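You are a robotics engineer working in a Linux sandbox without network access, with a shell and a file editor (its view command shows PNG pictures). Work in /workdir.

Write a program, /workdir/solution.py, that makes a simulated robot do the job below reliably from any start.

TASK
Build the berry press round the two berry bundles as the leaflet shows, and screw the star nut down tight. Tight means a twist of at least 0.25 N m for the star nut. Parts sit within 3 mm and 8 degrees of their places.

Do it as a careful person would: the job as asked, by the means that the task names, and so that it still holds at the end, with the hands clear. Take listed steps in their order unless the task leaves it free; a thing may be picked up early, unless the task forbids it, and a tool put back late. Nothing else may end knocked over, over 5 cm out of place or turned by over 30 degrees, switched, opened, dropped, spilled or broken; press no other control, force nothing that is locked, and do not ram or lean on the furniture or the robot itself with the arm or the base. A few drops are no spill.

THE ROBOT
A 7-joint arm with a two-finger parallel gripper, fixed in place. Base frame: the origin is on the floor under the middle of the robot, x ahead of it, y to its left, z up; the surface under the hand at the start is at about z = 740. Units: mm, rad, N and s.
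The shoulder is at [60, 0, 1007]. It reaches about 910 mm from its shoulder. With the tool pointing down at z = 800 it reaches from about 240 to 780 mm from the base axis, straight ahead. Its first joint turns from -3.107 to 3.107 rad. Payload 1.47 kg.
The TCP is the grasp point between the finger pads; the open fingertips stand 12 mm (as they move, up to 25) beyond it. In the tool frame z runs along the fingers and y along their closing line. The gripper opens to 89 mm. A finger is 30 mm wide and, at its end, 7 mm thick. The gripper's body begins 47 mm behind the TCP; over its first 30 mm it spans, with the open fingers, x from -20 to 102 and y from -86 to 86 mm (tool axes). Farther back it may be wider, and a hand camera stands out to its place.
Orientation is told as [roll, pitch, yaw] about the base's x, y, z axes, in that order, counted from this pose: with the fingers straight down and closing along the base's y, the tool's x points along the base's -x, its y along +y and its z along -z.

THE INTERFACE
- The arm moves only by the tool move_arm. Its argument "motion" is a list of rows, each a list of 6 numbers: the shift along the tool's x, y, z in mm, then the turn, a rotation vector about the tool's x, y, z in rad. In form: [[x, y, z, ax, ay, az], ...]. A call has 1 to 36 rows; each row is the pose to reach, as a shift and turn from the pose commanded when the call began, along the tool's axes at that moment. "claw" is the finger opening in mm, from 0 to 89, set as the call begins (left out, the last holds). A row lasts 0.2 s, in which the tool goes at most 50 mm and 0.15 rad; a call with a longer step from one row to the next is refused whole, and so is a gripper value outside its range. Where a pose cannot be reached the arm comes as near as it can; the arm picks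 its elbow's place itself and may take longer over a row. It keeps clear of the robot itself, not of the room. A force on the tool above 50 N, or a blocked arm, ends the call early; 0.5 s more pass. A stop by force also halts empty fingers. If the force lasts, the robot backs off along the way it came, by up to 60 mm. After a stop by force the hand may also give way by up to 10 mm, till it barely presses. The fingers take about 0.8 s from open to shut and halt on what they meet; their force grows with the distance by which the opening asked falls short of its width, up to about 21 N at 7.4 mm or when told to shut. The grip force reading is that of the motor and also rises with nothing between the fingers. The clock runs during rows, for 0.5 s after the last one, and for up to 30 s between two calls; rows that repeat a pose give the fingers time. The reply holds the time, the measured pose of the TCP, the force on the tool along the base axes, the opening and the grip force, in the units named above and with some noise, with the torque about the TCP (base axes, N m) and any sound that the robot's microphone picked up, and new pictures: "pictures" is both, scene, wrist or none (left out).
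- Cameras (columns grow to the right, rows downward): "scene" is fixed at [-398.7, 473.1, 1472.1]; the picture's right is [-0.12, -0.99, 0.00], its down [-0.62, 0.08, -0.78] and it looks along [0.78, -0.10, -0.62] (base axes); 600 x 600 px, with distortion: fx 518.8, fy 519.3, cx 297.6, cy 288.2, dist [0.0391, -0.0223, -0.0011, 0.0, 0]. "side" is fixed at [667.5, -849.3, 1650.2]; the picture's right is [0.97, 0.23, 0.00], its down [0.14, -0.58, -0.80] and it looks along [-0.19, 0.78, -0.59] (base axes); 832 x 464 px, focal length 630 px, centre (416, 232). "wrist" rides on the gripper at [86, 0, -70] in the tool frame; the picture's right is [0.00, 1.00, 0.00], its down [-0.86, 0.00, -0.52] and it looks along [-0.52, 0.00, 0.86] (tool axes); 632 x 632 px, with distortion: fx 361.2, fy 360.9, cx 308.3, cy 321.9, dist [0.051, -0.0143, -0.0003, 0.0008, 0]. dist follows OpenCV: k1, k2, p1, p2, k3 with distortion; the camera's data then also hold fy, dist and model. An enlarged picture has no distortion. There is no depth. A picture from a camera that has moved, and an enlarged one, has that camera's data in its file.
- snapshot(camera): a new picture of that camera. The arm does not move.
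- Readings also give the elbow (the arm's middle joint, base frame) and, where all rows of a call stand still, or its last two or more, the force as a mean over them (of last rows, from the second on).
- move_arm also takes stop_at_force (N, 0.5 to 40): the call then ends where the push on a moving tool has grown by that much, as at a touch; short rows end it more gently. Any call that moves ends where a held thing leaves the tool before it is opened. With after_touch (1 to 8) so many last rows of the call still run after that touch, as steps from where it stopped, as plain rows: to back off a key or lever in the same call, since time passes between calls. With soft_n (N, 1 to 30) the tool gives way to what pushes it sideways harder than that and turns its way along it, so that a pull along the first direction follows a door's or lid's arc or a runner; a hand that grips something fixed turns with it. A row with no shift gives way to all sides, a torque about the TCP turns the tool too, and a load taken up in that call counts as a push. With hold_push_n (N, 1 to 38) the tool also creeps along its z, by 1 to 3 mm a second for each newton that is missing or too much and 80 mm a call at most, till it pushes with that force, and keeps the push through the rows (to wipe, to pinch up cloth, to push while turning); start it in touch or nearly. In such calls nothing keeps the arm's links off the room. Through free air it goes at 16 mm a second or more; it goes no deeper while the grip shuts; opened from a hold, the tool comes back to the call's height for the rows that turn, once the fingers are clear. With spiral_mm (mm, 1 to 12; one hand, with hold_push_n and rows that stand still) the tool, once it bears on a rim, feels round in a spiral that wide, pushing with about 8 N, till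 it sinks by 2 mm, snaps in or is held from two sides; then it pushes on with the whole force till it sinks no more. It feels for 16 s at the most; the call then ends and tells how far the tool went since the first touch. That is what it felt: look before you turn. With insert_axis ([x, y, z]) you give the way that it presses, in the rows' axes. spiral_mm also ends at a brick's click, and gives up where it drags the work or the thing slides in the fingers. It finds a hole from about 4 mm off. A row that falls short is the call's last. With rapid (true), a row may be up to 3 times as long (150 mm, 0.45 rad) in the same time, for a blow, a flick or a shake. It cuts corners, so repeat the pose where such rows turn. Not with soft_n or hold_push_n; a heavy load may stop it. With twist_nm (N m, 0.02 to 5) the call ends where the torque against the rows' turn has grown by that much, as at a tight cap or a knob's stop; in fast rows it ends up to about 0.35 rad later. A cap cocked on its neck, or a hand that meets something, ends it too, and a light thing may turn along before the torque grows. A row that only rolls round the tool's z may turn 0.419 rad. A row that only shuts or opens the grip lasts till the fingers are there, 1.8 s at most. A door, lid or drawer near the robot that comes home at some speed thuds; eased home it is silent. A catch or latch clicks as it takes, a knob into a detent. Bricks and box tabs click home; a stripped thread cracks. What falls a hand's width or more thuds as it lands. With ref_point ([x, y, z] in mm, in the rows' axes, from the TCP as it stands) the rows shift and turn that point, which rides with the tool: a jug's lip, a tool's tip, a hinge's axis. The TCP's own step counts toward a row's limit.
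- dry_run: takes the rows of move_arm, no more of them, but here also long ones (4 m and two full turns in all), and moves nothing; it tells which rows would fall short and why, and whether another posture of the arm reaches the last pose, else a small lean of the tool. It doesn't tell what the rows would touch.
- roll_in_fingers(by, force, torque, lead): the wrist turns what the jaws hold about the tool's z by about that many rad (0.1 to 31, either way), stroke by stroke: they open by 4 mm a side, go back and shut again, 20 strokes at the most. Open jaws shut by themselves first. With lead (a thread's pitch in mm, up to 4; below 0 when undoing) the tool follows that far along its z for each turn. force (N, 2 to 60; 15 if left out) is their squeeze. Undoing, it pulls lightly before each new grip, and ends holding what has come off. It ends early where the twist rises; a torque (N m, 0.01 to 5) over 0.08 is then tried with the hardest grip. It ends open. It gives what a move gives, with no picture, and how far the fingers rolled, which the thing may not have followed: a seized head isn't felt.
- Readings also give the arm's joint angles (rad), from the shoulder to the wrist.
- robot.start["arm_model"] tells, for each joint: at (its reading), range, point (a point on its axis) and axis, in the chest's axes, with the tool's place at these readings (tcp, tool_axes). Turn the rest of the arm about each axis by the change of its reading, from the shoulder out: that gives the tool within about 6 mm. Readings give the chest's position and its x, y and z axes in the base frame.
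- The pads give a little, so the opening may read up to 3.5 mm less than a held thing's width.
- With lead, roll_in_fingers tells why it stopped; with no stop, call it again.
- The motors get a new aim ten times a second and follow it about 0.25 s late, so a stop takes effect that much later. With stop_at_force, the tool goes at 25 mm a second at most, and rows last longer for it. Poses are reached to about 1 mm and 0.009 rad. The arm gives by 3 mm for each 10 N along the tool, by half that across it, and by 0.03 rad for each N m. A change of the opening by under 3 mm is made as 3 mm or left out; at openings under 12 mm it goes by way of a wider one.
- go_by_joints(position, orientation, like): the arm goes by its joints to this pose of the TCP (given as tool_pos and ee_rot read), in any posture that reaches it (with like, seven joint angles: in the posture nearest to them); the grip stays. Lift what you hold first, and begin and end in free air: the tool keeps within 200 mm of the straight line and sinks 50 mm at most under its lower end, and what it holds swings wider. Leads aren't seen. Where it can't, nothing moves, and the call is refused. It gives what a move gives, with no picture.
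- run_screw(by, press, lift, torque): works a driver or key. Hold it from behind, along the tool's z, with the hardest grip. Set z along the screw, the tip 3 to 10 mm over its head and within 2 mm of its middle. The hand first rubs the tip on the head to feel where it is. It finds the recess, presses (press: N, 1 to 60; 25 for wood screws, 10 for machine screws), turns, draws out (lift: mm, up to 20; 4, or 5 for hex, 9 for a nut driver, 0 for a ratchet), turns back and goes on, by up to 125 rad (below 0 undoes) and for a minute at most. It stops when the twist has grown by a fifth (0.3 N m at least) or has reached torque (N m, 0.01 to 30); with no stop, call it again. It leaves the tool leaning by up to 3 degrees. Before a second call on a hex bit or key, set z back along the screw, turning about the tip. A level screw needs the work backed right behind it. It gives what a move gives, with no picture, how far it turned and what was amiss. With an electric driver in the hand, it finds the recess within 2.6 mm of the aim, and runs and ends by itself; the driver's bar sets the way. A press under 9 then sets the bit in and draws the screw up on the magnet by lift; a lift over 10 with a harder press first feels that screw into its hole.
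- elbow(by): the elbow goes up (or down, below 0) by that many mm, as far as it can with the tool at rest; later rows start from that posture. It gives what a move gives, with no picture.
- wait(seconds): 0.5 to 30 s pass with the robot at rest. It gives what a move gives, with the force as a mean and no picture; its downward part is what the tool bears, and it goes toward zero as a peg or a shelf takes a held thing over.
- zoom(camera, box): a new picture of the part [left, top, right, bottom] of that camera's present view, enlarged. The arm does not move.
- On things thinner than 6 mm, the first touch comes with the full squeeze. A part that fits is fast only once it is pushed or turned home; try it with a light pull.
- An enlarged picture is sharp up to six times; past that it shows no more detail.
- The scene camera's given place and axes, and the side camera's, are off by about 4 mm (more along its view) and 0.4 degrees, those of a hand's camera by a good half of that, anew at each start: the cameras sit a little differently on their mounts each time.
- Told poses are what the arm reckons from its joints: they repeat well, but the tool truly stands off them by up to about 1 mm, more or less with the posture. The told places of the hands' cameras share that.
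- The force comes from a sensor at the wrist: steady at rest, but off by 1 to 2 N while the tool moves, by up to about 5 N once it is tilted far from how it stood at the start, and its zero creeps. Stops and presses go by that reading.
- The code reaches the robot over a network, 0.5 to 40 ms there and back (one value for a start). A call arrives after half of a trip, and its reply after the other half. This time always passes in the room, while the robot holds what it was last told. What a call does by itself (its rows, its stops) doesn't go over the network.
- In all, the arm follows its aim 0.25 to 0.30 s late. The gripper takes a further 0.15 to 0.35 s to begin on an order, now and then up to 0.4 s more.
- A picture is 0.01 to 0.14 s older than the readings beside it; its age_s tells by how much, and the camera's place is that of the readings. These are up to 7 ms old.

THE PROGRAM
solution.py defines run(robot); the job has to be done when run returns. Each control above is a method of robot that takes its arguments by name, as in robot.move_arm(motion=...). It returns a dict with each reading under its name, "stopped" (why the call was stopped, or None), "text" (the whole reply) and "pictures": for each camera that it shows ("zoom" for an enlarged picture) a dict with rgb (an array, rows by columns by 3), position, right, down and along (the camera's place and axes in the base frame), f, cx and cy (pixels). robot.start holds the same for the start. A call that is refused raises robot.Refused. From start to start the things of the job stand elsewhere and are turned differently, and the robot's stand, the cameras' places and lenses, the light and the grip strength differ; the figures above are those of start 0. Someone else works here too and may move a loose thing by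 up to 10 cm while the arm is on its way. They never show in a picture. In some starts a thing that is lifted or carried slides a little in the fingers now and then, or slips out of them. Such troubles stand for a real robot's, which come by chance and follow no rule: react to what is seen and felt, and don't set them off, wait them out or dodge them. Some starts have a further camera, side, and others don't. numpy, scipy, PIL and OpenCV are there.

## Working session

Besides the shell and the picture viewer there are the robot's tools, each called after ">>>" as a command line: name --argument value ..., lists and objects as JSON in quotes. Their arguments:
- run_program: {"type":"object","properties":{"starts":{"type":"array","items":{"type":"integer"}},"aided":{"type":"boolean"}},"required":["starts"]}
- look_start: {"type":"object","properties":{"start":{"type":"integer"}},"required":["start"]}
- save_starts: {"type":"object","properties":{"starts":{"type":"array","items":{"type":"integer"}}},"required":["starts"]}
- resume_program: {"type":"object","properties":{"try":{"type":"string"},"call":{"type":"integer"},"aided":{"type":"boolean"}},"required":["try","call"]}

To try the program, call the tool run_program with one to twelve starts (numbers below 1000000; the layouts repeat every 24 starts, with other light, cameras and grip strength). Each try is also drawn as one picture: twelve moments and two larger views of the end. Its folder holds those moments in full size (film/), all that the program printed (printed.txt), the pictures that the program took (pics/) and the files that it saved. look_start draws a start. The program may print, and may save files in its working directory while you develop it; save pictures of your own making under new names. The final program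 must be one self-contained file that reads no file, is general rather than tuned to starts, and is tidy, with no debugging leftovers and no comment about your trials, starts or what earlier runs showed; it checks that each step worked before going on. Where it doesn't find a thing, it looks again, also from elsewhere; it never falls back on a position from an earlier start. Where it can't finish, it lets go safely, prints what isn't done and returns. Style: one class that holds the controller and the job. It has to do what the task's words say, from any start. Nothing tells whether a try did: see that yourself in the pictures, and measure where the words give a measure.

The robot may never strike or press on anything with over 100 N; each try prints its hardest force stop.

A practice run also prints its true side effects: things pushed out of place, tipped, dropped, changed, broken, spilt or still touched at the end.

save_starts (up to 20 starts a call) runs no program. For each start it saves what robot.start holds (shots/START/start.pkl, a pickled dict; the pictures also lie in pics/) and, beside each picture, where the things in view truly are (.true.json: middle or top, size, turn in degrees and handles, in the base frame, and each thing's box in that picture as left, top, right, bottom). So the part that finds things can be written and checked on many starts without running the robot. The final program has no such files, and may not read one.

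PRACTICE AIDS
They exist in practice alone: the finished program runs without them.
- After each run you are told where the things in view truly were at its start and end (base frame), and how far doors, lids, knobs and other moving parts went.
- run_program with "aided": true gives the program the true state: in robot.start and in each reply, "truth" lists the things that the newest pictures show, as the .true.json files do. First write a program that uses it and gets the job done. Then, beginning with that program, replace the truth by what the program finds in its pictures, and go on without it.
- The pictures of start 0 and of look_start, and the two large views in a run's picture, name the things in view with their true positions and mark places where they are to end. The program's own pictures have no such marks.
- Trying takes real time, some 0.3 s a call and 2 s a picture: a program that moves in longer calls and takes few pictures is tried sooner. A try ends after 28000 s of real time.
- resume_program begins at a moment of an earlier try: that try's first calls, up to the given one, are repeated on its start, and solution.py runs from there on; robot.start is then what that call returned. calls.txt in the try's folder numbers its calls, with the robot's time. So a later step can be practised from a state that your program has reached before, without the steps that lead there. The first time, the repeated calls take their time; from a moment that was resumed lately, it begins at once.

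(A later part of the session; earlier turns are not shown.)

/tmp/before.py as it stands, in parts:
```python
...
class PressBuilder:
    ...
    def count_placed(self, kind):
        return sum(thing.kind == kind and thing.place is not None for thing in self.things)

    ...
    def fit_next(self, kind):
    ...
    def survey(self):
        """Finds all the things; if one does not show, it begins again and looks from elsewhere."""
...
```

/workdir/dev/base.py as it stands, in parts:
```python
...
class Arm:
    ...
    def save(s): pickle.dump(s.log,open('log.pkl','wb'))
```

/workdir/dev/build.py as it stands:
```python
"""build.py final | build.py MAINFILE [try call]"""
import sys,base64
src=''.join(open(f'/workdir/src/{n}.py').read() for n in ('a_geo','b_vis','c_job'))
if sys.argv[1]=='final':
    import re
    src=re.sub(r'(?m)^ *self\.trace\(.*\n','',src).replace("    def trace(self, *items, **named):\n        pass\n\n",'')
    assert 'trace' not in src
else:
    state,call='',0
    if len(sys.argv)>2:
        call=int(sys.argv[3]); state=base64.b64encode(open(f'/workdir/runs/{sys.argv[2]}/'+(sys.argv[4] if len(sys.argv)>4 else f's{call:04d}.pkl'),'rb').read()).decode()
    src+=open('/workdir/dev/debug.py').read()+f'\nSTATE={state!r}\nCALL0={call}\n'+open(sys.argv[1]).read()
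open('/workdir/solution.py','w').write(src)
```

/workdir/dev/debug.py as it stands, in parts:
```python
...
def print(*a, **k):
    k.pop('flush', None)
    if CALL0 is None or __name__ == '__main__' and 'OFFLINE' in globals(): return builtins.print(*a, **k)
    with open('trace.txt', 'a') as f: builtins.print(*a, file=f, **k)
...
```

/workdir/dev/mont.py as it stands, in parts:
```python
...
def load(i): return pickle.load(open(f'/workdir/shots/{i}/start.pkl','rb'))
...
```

View /tmp/ends.png

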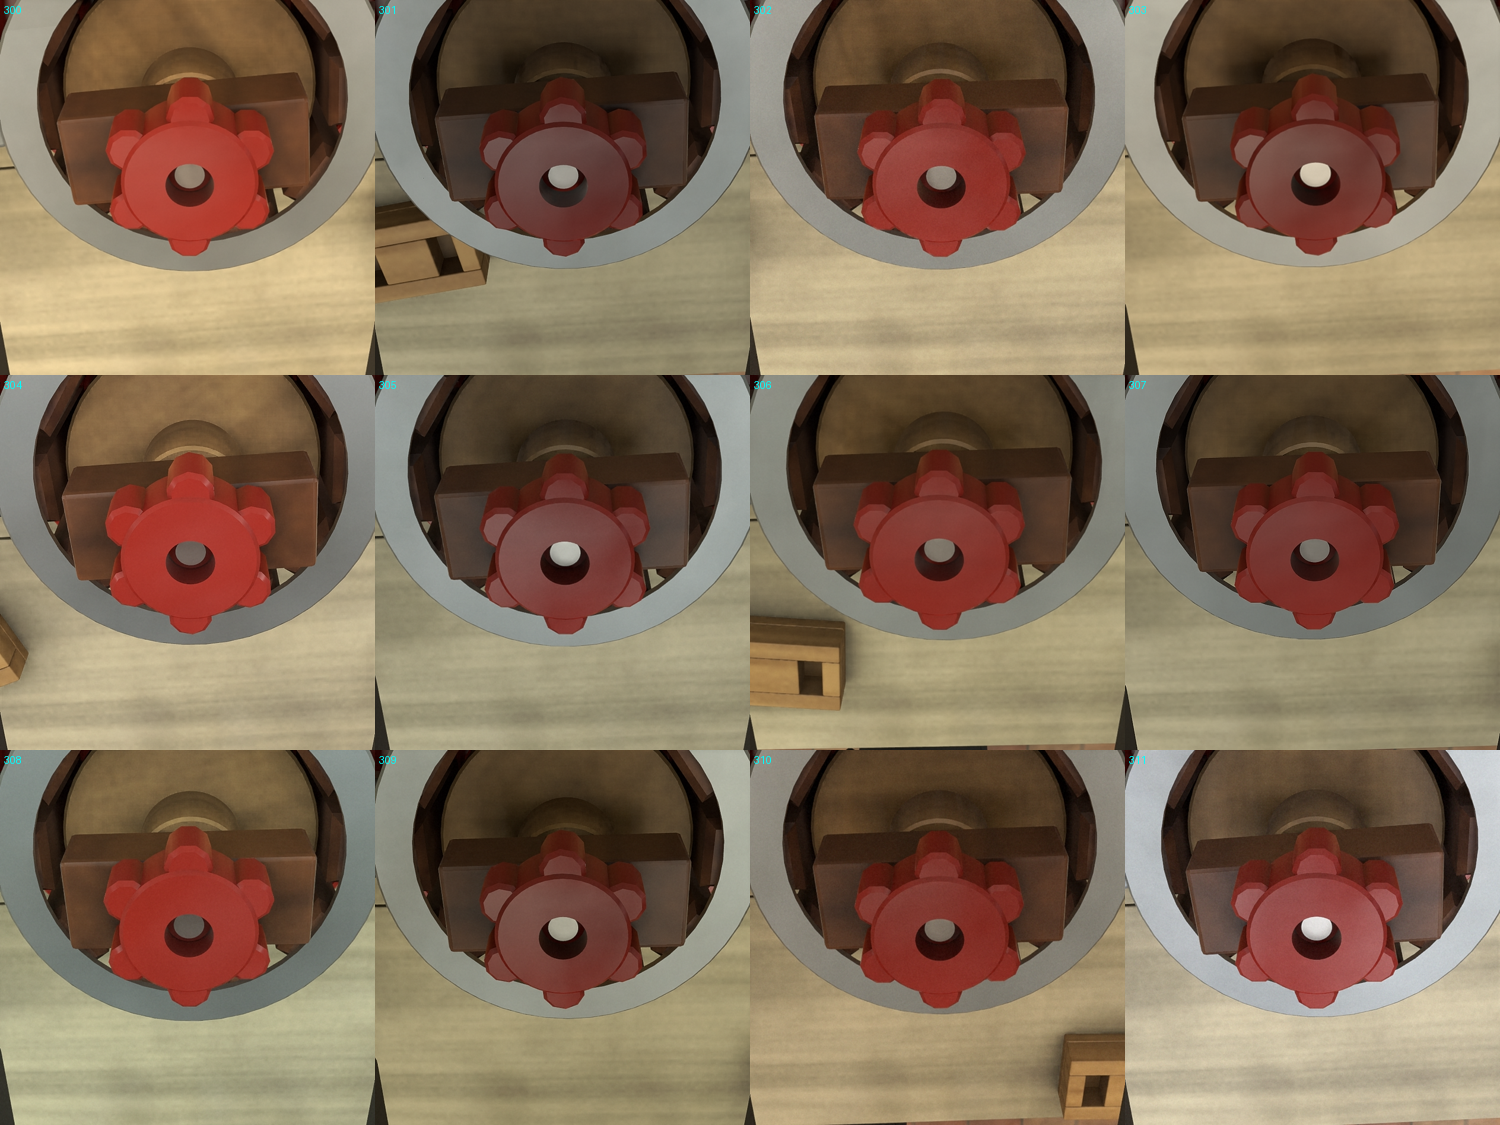

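View /tmp/ep0.png

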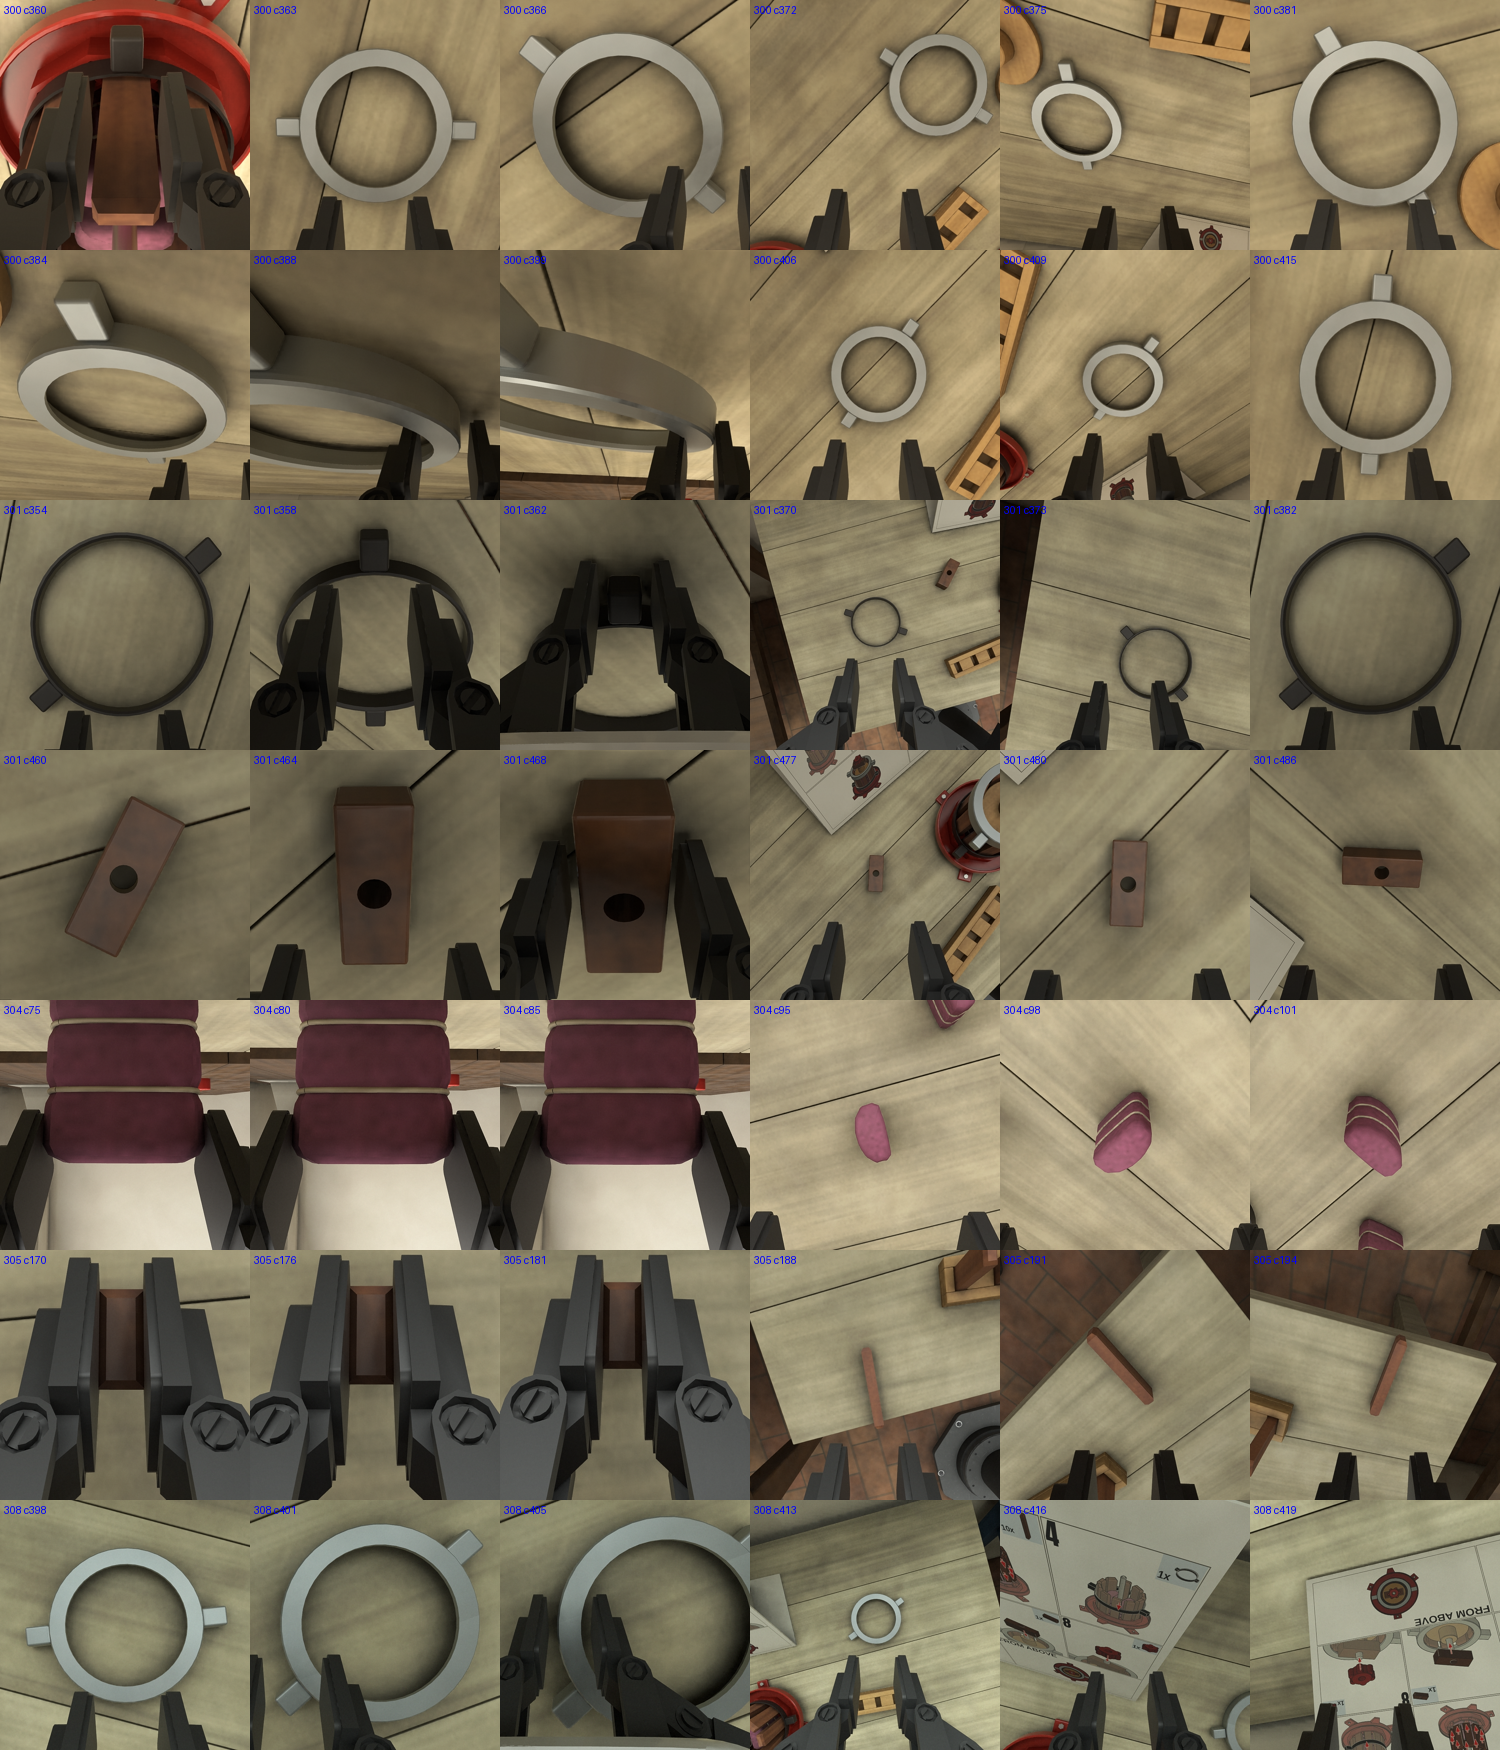

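```bash
cd /workdir && cat > dev/span.py <<'EOF'
import glob,os,sys,json
from PIL import Image, ImageDraw
folder='/workdir/runs/'+sys.argv[1]; a,b=int(sys.argv[2]),int(sys.argv[3])
calls=[l.split() for l in open(folder+'/calls.txt')]
z=[int(c[0]) for c in calls if c[3]=='zoom']
fs=sorted(glob.glob(folder+'/pics/*_zoom.png'),key=lambda f:int(os.path.basename(f).split('_')[0]))
sel=[(c,f) for c,f in zip(z,fs) if a<=c<=b]; n=len(sel)
S=300;m=Image.new('RGB',(5*S,(n+4)//5*S))
for k,(c,f) in enumerate(sel):
    d=json.load(open(f[:-3]+'json'))
    i=Image.open(f).convert('RGB');i.thumbnail((S,S));ImageDraw.Draw(i).text((4,4),f"{c} {[int(v) for v in d['position']]}",fill=(0,255,255));m.paste(i,(k%5*S,k//5*S))
m.save(sys.argv[4] if len(sys.argv)>4 else '/tmp/f2.png')
print(' '.join(f"{c[0]}:{c[1]}:{c[3][:6]}" for c in calls if a<=int(c[0])<=b))
EOF
python dev/span.py 045_start305 140 245 /tmp/f305.png; python dev/span.py 045_start304 20 135 /tmp/f304.png
```

```text
140:217.3:zoom 141:219.4:go_by_ 142:220.4:wait 143:220.4:zoom 144:232.3:go_by_ 145:233.5:move_a 146:234.5:wait 147:234.5:zoom 148:235.3:move_a 149:237.6:move_a 150:238.6:wait 151:238.6:zoom 152:240.0:move_a 153:242.0:move_a 154:243.6:go_by_ 155:244.6:wait 156:244.6:zoom 157:246.0:move_a 158:247.9:go_by_ 159:248.9:wait 160:248.9:zoom 161:250.4:move_a 162:251.6:move_a 163:252.4:move_a 164:253.4:wait 165:253.4:zoom 166:254.4:move_a 167:255.6:move_a 168:256.4:move_a 169:257.4:wait 170:257.4:zoom 171:258.4:move_a 172:259.7:move_a 173:260.4:move_a 174:261.7:go_by_ 175:262.7:wait 176:262.7:zoom 177:263.9:move_a 178:265.3:move_a 179:266.0:move_a 180:267.0:wait 181:267.1:zoom 182:267.9:move_a 183:269.0:move_a 184:270.1:move_a 185:271.7:move_a 186:274.2:go_by_ 187:275.2:wait 188:275.2:zoom 189:279.3:go_by_ 190:280.3:wait 191:280.3:zoom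 192:282.6:go_by_ 193:283.6:wait 194:283.6:zoom 195:289.0:go_by_ 196:290.0:wait 197:290.0:zoom 198:301.1:go_by_ 199:302.1:wait 200:302.1:zoom 201:302.9:move_a 202:305.2:move_a 203:306.2:wait 204:306.2:zoom 205:307.4:move_a 206:309.4:move_a 207:311.6:go_by_ 208:312.6:wait 209:312.6:zoom 210:314.8:move_a 211:318.7:move_a 212:319.7:wait 213:319.7:zoom 214:321.1:move_a 215:323.4:move_a 216:324.5:move_a 217:326.1:move_a 218:327.1:wait 219:327.1:zoom 220:330.0:go_by_ 221:331.0:wait 222:331.0:zoom 223:342.4:go_by_ 224:343.4:wait 225:343.4:zoom 226:344.1:move_a 227:346.4:move_a 228:347.5:wait 229:347.5:zoom 230:348.8:move_a 231:350.6:move_a 232:356.2:move_a 233:361.5:move_a 234:366.8:move_a 235:372.2:move_a 236:377.5:move_a 237:378.6:move_a 238:379.6:wait 239:379.6:zoom 240:380.9:move_a 241:384.8:move_a 242:385.9:wait 243:385.9:zoom 244:388.9:move_a 245:390.0:move_a
20:30.8:wait 21:30.8:zoom 22:42.3:go_by_ 23:43.4:wait 24:43.4:zoom 25:48.1:go_by_ 26:49.3:move_a 27:50.3:wait 28:50.4:zoom 29:51.2:move_a 30:53.7:move_a 31:54.8:wait 32:54.8:zoom 33:56.7:move_a 34:58.8:move_a 35:64.7:move_a 36:70.1:move_a 37:75.4:move_a 38:80.8:move_a 39:86.1:move_a 40:91.5:move_a 41:92.6:move_a 42:93.7:wait 43:93.7:zoom 44:96.3:move_a 45:99.3:move_a 46:101.3:move_a 47:102.3:wait 48:102.4:zoom 49:104.4:move_a 50:107.0:move_a 51:108.8:move_a 52:109.8:wait 53:109.8:zoom 54:112.6:move_a 55:118.4:move_a 56:122.8:move_a 57:124.7:go_by_ 58:125.7:wait 59:125.8:zoom 60:127.4:move_a 61:129.1:move_a 62:129.9:move_a 63:130.9:wait 64:130.9:zoom 65:132.6:move_a 66:134.2:move_a 67:134.9:move_a 68:136.0:wait 69:136.0:zoom 70:137.7:move_a 71:139.4:move_a 72:140.2:move_a 73:141.6:go_by_ 74:142.6:wait 75:142.7:zoom 76:144.3:move_a 77:146.1:move_a 78:146.8:move_a 79:147.9:wait 80:147.9:zoom 81:149.4:move_a 82:151.1:move_a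 83:151.9:move_a 84:152.9:wait 85:152.9:zoom 86:154.6:move_a 87:156.3:move_a 88:157.1:move_a 89:158.2:move_a 90:159.4:move_a 91:161.0:move_a 92:162.1:go_by_ 93:164.4:go_by_ 94:165.5:wait 95:165.5:zoom 96:168.6:go_by_ 97:169.6:wait 98:169.6:zoom 99:175.8:go_by_ 100:176.9:wait 101:176.9:zoom 102:182.8:go_by_ 103:183.8:wait 104:183.8:zoom 105:186.7:go_by_ 106:187.7:wait 107:187.8:zoom 108:188.6:move_a 109:191.2:move_a 110:192.2:wait 111:192.2:zoom 112:194.2:move_a 113:196.0:move_a 114:198.0:go_by_ 115:199.1:wait 116:199.1:zoom 117:200.6:move_a 118:206.3:move_a 119:207.4:wait 120:207.4:zoom 121:210.8:move_a 122:211.9:move_a 123:213.5:move_a 124:214.5:wait 125:214.5:zoom 126:217.3:go_by_ 127:218.3:wait 128:218.4:zoom 129:224.5:go_by_ 130:225.8:move_a 131:226.8:wait 132:226.9:zoom 133:227.9:move_a 134:230.2:move_a 135:231.3:wait
```

View /tmp/f305.png

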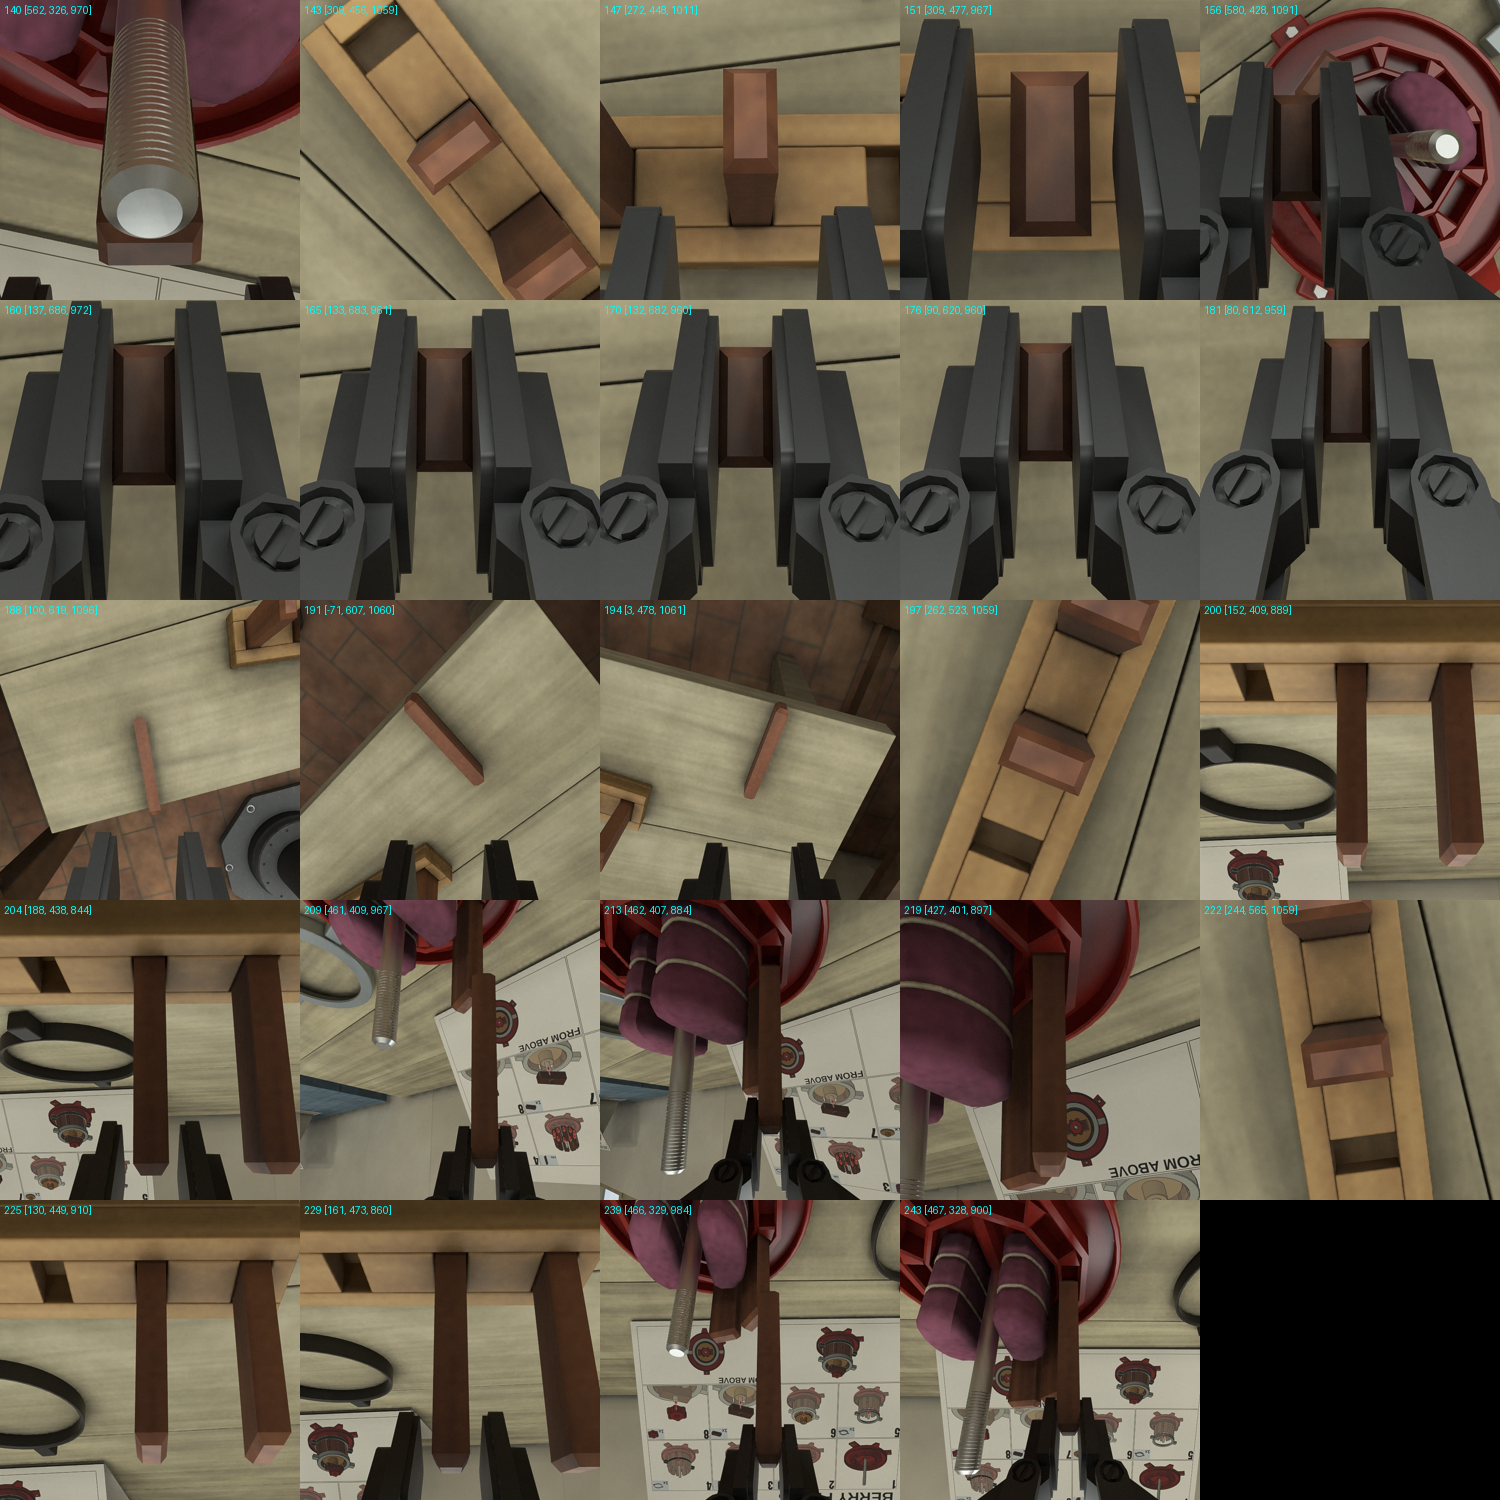

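View /tmp/f304.png

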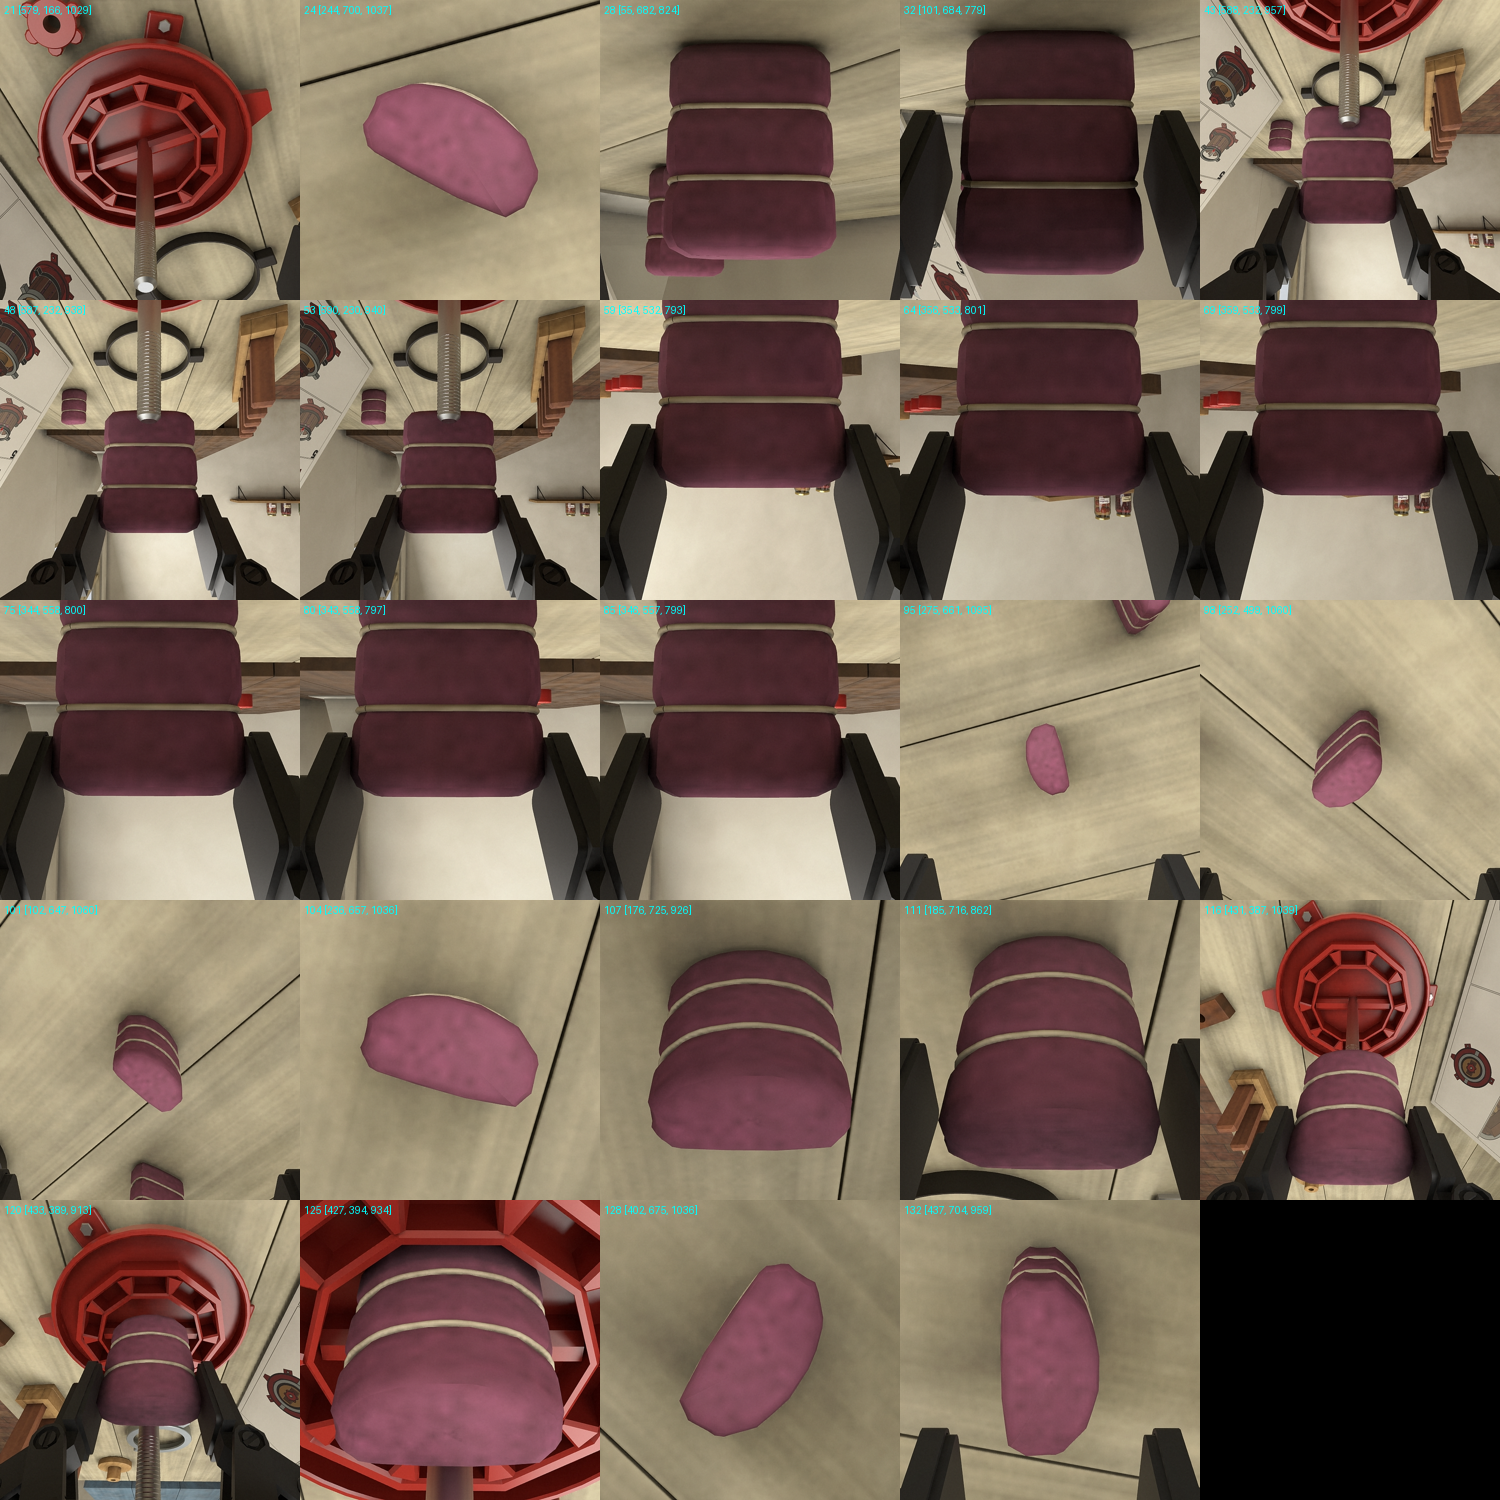

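```bash
cd /workdir && cat dev/m_all.py; sed -n 1,222p src/b_vis.py
```

```text
def main(b):
    if not STATE: b.survey(); print('mount', short(untwist(b.mount)), 'base', untwist(b.base.pose)[[0,1,2]], np.degrees(yaw_of(b.base.pose)))
    b.build()


# ---------------------------------------------------------------- pictures

def project(view, points):
    local = apply(inv(view.camera), points)
    return view.focal * local[..., :2] / np.maximum(local[..., 2:], 1.0) + view.centre


def on_level(view, pixels, z):
    """Where the rays through these pixels meet the level z."""
    flat = (np.asarray(pixels, float) - view.centre) / view.focal
    rays = np.concatenate([flat, np.ones_like(flat[..., :1])], -1) @ view.camera[:3, :3].T
    return view.camera[:3, 3] + rays * (z - view.camera[2, 3]) / np.minimum(rays[..., 2:], -1e-3)


def sampled(image, pixels, border=cv2.BORDER_CONSTANT):
    pixels = pixels.astype(np.float32)
    return cv2.remap(image, pixels[..., 0], pixels[..., 1], cv2.INTER_LINEAR, borderMode=border)


def facing(faces, eye):
    return faces[((eye - faces[:, 0]) * faces[:, 3]).sum(1) > 0]


def filled(triangles, shape):
    mask = np.zeros(shape, np.uint8)
    for triangle in np.round(np.clip(triangles, -2e4, 2e4) * 8).astype(np.int32):
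        cv2.fillConvexPoly(mask, triangle, 1, cv2.LINE_8, 3)
    return mask


def silhouette(view, faces):
    faces = facing(faces, view.camera[:3, 3])[:, :3]
    ahead = (apply(inv(view.camera), faces)[..., 2] > 1).all(1)
    return filled(project(view, faces[ahead]), view.tone.shape[:2])


def hidden(eye, points, faces):
    """Which of the points lie behind a face."""
    faces = facing(faces, eye)
    a, b, c = (faces[:, k] - eye for k in range(3))
    rays = points - eye
    within = (np.cross(a, b) @ rays.T < 0) & (np.cross(b, c) @ rays.T < 0) & (np.cross(c, a) @ rays.T < 0)
    face, point = np.nonzero(within)
    share = (a[face] * faces[face, 3]).sum(1) / (rays[point] * faces[face, 3]).sum(1)
    result = np.zeros(len(points), bool)
    result[point[(1 - share) * norm(rays[point], axis=1) > 0.4]] = True
    return result


def visible_edges(mesh, eye, blockers, gap=2.0):
    """Points on the outline and the creases that the eye sees, with their directions."""
    a, b, left, right = (mesh.edges[:, k] for k in range(4))
    sees_left, sees_right = ((eye - a) * left).sum(1) > 0, ((eye - a) * right).sum(1) > 0
    shown = np.nonzero((sees_left != sees_right) | (sees_left & mesh.creases))[0]
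    counts = np.maximum(1, np.round(norm(b - a, axis=1)[shown] / gap)).astype(int)
    edge = np.repeat(shown, counts)
    share = (np.arange(len(edge)) - np.repeat(np.cumsum(counts) - counts, counts) + 0.5) / np.repeat(counts, counts)
    points = a[edge] + (b - a)[edge] * share[:, None]
    free = ~hidden(eye, points, np.concatenate([mesh.faces, blockers]))
    return points[free], unit(b - a)[edge][free]


def match_edges(view, mesh, blockers, reach):
    """Pairs the mesh's edges with the picture's: points, directions across, gaps, weights and tolerances."""
    eye = view.camera[:3, 3]
    points, along = visible_edges(mesh, eye, blockers)
    pixels = project(view, points)
    inside = ((pixels > 4) & (pixels < np.array(view.tone.shape[1::-1]) - 5)).all(1)
    points, along, pixels = points[inside], along[inside], pixels[inside]
    if not len(points):
        return points, along, np.zeros(0), np.zeros(0), np.zeros(0)
    across = unit(np.cross(along, points - eye))
    tangent = unit(project(view, points + 0.1 * along) - pixels)
    normal = tangent @ [[0, 1], [-1, 0]]
    scale = ((project(view, points + 0.1 * across) - pixels) * normal).sum(1) / 0.1
    width = np.maximum(reach * np.abs(scale), 1.0)[:, None]
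    span = int(3 * np.median(width)) + 4
    steps = np.arange(-span, span + 1)
    line = pixels[:, None] + steps[None, :, None] * normal[:, None]
    tone = sum(sampled(view.tone, line + side * tangent[:, None], cv2.BORDER_REPLICATE) for side in (-2, 0, 2)) / 3
    slope = norm(tone[:, 2:] - tone[:, :-2], axis=2) / 2
    crest = (slope[:, 1:-1] >= slope[:, :-2]) & (slope[:, 1:-1] > slope[:, 2:])
    merit = crest * np.minimum(slope[:, 1:-1], 0.15) ** 0.7 * np.exp(-0.5 * (steps[2:-2] / width) ** 2)
    row, best = np.arange(len(points)), merit.argmax(1)
    before, peak, after = (slope[row, best + k] for k in range(3))
    vertex = 0.5 * (before - after) / np.minimum(before - 2 * peak + after, -1e-9)
    offset = steps[2:-2][best] + np.clip(vertex, -0.5, 0.5)
    weight = np.clip((peak - 0.008) / 0.03, 0, 1) * (merit[row, best] > 0)
    return points, across, offset / scale, weight, np.maximum(0.5, 1.2 / np.abs(scale))


def fit(views, mesh, pose, spread, blockers, frame=None, reaches=(2, 1.2, 0.7, 0.4, 0.3)):
    """Moves a mesh onto the edges in the views, within a spread of shifts and turns in the given frame."""
    frame = pose if frame is None else frame
    spread = np.array(spread, float) + 1e-7
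    state = np.zeros(6)
    for reach in reaches:
        pivot = frame @ twist(state * spread)
        shape = moved(mesh, pivot @ inv(frame) @ pose)
        found = [match_edges(view, shape, np.concatenate([view.hand, blockers]), reach) for view in views]
        points, across, gaps, weights, limits = (np.concatenate(items) for items in zip(*found))
        rows = np.c_[across @ frame[:3, :3], np.cross(points - pivot[:3, 3], across) @ frame[:3, :3]] * spread
        change = np.zeros(6)
        for _ in range(8):
            trust = 4 * weights / (1 + ((rows @ change - gaps) / (reach * limits)) ** 2)
            change = np.linalg.solve((rows.T * trust) @ rows + np.eye(6), (rows.T * trust) @ gaps - state)
        state += change
    hits = np.split(weights * (np.abs(rows @ change - gaps) < limits), np.cumsum([len(item[0]) for item in found])[:-1])
    shares = [share.sum() / (len(share) + 5) for share in hits]
    return Record(pose=frame @ twist(state * spread) @ inv(frame) @ pose, quality=np.mean(shares), latest=shares[-1])


def align(view, mesh, poses, blockers, shifts):
    """Of these poses, each tried at these shifts, the one whose edges lie best on the picture's."""
    slope = np.abs(cv2.Sobel(view.tone, -1, 1, 0)) + np.abs(cv2.Sobel(view.tone, -1, 0, 1))
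    slope = cv2.GaussianBlur(np.minimum(norm(slope, axis=2) / 8, 0.05), (0, 0), 1.5)
    points, _ = visible_edges(moved(mesh, poses[0]), view.camera[:3, 3], np.concatenate([view.hand, blockers]))
    points = apply(inv(poses[0]), points[::len(points) // 400 + 1])
    if not len(points):
        return poses[0]
    merit = np.array([sampled(slope, project(view, apply(pose, points) + shifts[:, None])).mean(1) for pose in poses])
    best, shift = np.unravel_index(merit.argmax(), merit.shape)
    return shifted(poses[best], shifts[shift])


def lattice(axes, *spans, step=0.8):
    """Shifts along the given axes (columns), up to a span to either side."""
    return np.array(list(product(*(np.arange(-span, span + 0.01, step) for span in spans)))) @ axes.T


# Shades of each colour from lit to dark, as log red/green, log blue/green and log green over the table's.
SHADES = {
    'table': [(0, 0, 0.2), (0, 0, -0.35)],
    'paper': [(-0.025, 0.095, 0.35), (-0.02, 0.09, -0.2)],
    'purple': [(0.40, 0.37, -0.4), (0.50, 0.30, -1.2), (0.40, 0.20, -1.5), (0.22, 0.14, -0.8)],
    'brown': [(0.12, 0.09, -0.35), (0.22, -0.02, -0.5), (0.31, -0.12, -0.9), (0.37, -0.20, -1.3), (0.24, -0.12, -1.4)],
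    'tan': [(0.15, -0.14, 0.05), (0.17, -0.17, -0.4), (0.23, -0.30, -0.85)],
    'red': [(0.12, 0.18, -0.2), (0.40, 0.16, -0.6), (0.70, 0.11, -1.05), (1.0, 0.03, -1.5), (1.5, -0.05, -2.5)],
    'black': [(0, 0.12, -0.9), (0.01, 0.02, -0.75), (0.03, -0.02, -1.8)],
    'grey': [(-0.095, 0.19, 0.3), (-0.09, 0.17, -0.2), (-0.035, 0.05, -0.6)],
}


def tint_of(rgb):
    red, green, blue = cv2.split(np.log(cv2.GaussianBlur(rgb.astype(np.float32), (0, 0), 1.0) + 6))
    return np.dstack([red - green, blue - green, green])


def likeness(tint, colours):
    """From -1 to 1: how much more the tints look like one of these colours than like any other."""
    scale = np.array([0.035, 0.035, 0.25], np.float32)
    own, other = np.full(tint.shape[:-1], 99.0, np.float32), np.full(tint.shape[:-1], 5.0, np.float32)
    for colour, shades in SHADES.items():
        shades = np.array(shades, np.float32) / scale
        nearest = own if colour in colours else other
        for first, run in zip(shades, np.diff(shades, axis=0)):
            offset = tint / scale - first
            offset -= np.clip(offset @ run / (run @ run), 0, 1)[..., None] * run
            np.minimum(nearest, norm(offset, axis=-1) + (0 if colour in (*colours, 'table') else 1.5), out=nearest)
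    return np.clip((other - own) / 1.5, -1, 1)


def level_grid(centre, half, step):
    """A square of points on the level of its centre; columns run along x and rows along y."""
    line = np.arange(-round(half / step), round(half / step) + 1) * step
    x, y = np.meshgrid(line, line)
    return np.dstack([x, y, 0 * x]) + centre


def evidence(view, grid, colours):
    """The likeness on a grid; zero where the view has nothing to tell."""
    pixels = project(view, grid)
    return likeness(sampled(view.tint, pixels), colours) * sampled(view.open, pixels)


def outline_search(views, mesh, colours, poses, radius, step):
    """Slides the outlines of a mesh over the views; the poses share one place. Gives score and best pose."""
    corners = [apply(pose, mesh.faces[:, :3]) for pose in poses]
    centre = (corners[0].min((0, 1)) + corners[0].max((0, 1))) / 2
    reach = round(radius / step)
    scores = np.zeros((len(poses), 2 * reach + 1, 2 * reach + 1), np.float32)
    rim = np.ones((2 * round(4 / step) + 1,) * 2, np.uint8)
    for view in views:
        eye = view.camera[:3, 3]
        cast = [(eye + (c - eye) * (eye[2] - centre[2]) / np.maximum(eye[2] - c[..., 2:], 20) - centre)[..., :2] / step
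                for c in corners]
        half = min(int(np.abs(cast).max()) + len(rim), 250)
        seen = evidence(view, level_grid(centre, (half + reach) * step, step), colours)
        if not seen.any():
            continue
        for score, triangles in zip(scores, cast):
            inside = filled(triangles + half, (2 * half + 1,) * 2)
            around = cv2.dilate(inside, rim) - inside
            score += cv2.matchTemplate(seen, inside / np.float32(inside.sum() + 1), cv2.TM_CCORR)
            score -= cv2.matchTemplate(np.maximum(seen, 0), around / np.float32(around.sum() + 1), cv2.TM_CCORR)
    best, row, column = np.unravel_index(scores.argmax(), scores.shape)
    return scores.max(), shifted(poses[best], [(column - reach) * step, (row - reach) * step, 0])


def tumble_search(views, votes, points, spot):
    """Poses, in any attitude above a spot, at which the points fall on high votes in all the views; the best first."""
    random = np.random.default_rng(0)
    centre = (points.min(0) + points.max(0)) / 2
    points = random.choice(points, 120) - centre

    def scores(turns, places):
        placed = points @ turns.as_matrix().transpose(0, 2, 1) + places[:, None]
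        seen = np.array([sampled(vote, project(view, placed)) for view, vote in zip(views, votes)])
        return (seen.min(0) + seen.mean(0)).mean(1) - np.maximum(spot[2] - placed[..., 2].min(1), 0) / 10

    turns = Rotation.from_quat(random.normal(size=(8000, 4)))
    places = spot + random.uniform([-50, -50, 5], [50, 50, 80], (8000, 3))
    best = np.argsort(-scores(turns, places))[:50]
    for size in 12 * 0.75 ** np.arange(10):
        steps = random.normal(0, size, (5000, 6)) * (np.arange(5000) % 100 > 0)[:, None]
        turns = Rotation.from_rotvec(steps[:, 3:] / 35) * turns[np.repeat(best, 100)]
        places = places[np.repeat(best, 100)] + steps[:, :3]
        score = scores(turns, places)
        best = score.reshape(50, 100).argmax(1) + 100 * np.arange(50)
    return [twist(np.r_[places[k], turns[k].as_rotvec()]) @ at(*-centre) for k in best[np.argsort(-score[best])]]
```

```bash
cd /workdir && cat > dev/m_short.py <<'EOF'
def main(b):
    b.survey()
    for kind, count in (('bundle', 2), ('stave', 3)):
        while b.count_placed(kind) < count: b.fit_next(kind)
EOF
python dev/build.py dev/m_short.py
```

```text
(no output)
```

>>> run_program --starts '[304,305]' --aided true

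```text
start 304: the program ran to its end; ended at 383 s after 218 calls; force stops 0; side effects: none; picture: runs/046_start304/film.png
truly, at the start (base frame, mm): berry bundle middle [227.0, 690.0, 776.0], turned 3.0 degrees; berry bundle middle [405.0, 653.0, 776.0], turned -33.0 degrees; oak stave middle [165.0, 378.0, 798.0], turned -25.0 degrees; oak stave middle [205.0, 360.0, 798.0], turned -25.0 degrees; oak stave middle [244.0, 341.0, 798.0], turned -25.0 degrees; oak stave middle [284.0, 322.0, 798.0], turned -25.0 degrees; oak stave middle [324.0, 304.0, 798.0], turned -25.0 degrees; oak stave middle [499.0, 87.0, 798.0], turned -40.0 degrees; oak stave middle [532.0, 59.0, 798.0], turned -40.0 degrees; oak stave middle [566.0, 31.0, 798.0], turned -40.0 degrees; oak stave middle [600.0, 2.0, 798.0], turned -40.0 degrees; oak stave middle [634.0, -26.0, 798.0], turned -40.0 degrees; black hoop middle [379.0, 446.0, 747.0], turned -131.0 degrees; rimmed top hoop middle [726.0, 114.0, 748.0], turned -80.0 degrees; pressing plate middle [777.0, -93.0, 760.0], turned -68.0 degrees; pressing block middle [396.0, 151.0, 751.0], turned 65.0 degrees
truly, at the end (base frame, mm): berry bundle middle [500.0, 321.0, 798.0], turned 136.0 degrees; berry bundle middle [534.0, 287.0, 798.0], turned -44.0 degrees; oak stave middle [479.0, 341.0, 812.0], turned -45.0 degrees; oak stave middle [540.0, 350.0, 812.0], turned -117.0 degrees; oak stave middle [508.0, 355.0, 812.0], turned -81.0 degrees; oak stave middle [284.0, 322.0, 798.0], turned -25.0 degrees; oak stave middle [324.0, 304.0, 798.0], turned -25.0 degrees; oak stave middle [499.0, 87.0, 798.0], turned -40.0 degrees; oak stave middle [532.0, 59.0, 798.0], turned -40.0 degrees; oak stave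 middle [566.0, 31.0, 798.0], turned -40.0 degrees; oak stave middle [600.0, 2.0, 798.0], turned -40.0 degrees; oak stave middle [634.0, -26.0, 798.0], turned -40.0 degrees; black hoop middle [379.0, 446.0, 747.0], turned -131.0 degrees; rimmed top hoop middle [726.0, 114.0, 748.0], turned -80.0 degrees; pressing plate middle [777.0, -93.0, 760.0], turned -68.0 degrees; pressing block middle [396.0, 151.0, 751.0], turned 65.0 degrees
DONE

start 305: the program ran to its end; ended at 295 s after 189 calls; force stops 0; side effects: none; picture: runs/046_start305/film.png
truly, at the start (base frame, mm): berry bundle middle [588.0, 522.0, 776.0], turned 91.0 degrees; berry bundle middle [383.0, 670.0, 776.0], turned -39.0 degrees; oak stave middle [228.0, 579.0, 798.0], turned -52.0 degrees; oak stave middle [255.0, 545.0, 798.0], turned -52.0 degrees; oak stave middle [282.0, 510.0, 798.0], turned -52.0 degrees; oak stave middle [309.0, 475.0, 798.0], turned -52.0 degrees; oak stave middle [336.0, 440.0, 798.0], turned -52.0 degrees; oak stave middle [671.0, 141.0, 798.0], turned -73.0 degrees; oak stave middle [684.0, 99.0, 798.0], turned -73.0 degrees; oak stave middle [697.0, 57.0, 798.0], turned -73.0 degrees; oak stave middle [710.0, 15.0, 798.0], turned -73.0 degrees; oak stave middle [723.0, -27.0, 798.0], turned -73.0 degrees; black hoop middle [453.0, 549.0, 747.0], turned 50.0 degrees; rimmed top hoop middle [726.0, 249.0, 748.0], turned 139.0 degrees; pressing plate middle [567.0, 191.0, 760.0], turned -179.0 degrees; pressing block middle [476.0, 270.0, 751.0], turned -103.0 degrees
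truly, at the end (base frame, mm): berry bundle middle [570.0, 391.0, 798.0], turned 134.0 degrees; berry bundle middle [603.0, 358.0, 798.0], turned -45.0 degrees; oak stave middle [228.0, 579.0, 798.0], turned -52.0 degrees; oak stave middle [255.0, 545.0, 798.0], turned -52.0 degrees; oak stave middle [550.0, 411.0, 812.0], turned -45.0 degrees; oak stave middle [578.0, 426.0, 812.0], turned -82.0 degrees; oak stave middle [611.0, 421.0, 812.0], turned -117.0 degrees; oak stave middle [671.0, 141.0, 798.0], turned -73.0 degrees; oak stave middle [684.0, 99.0, 798.0], turned -73.0 degrees; oak stave middle [697.0, 57.0, 798.0], turned -73.0 degrees; oak stave middle [710.0, 15.0, 798.0], turned -73.0 degrees; oak stave middle [723.0, -27.0, 798.0], turned -73.0 degrees; black hoop middle [453.0, 549.0, 747.0], turned 50.0 degrees; rimmed top hoop middle [726.0, 249.0, 748.0], turned 139.0 degrees; pressing plate middle [567.0, 191.0, 760.0], turned -179.0 degrees; pressing block middle [476.0, 270.0, 751.0], turned -103.0 degrees
DONE
```

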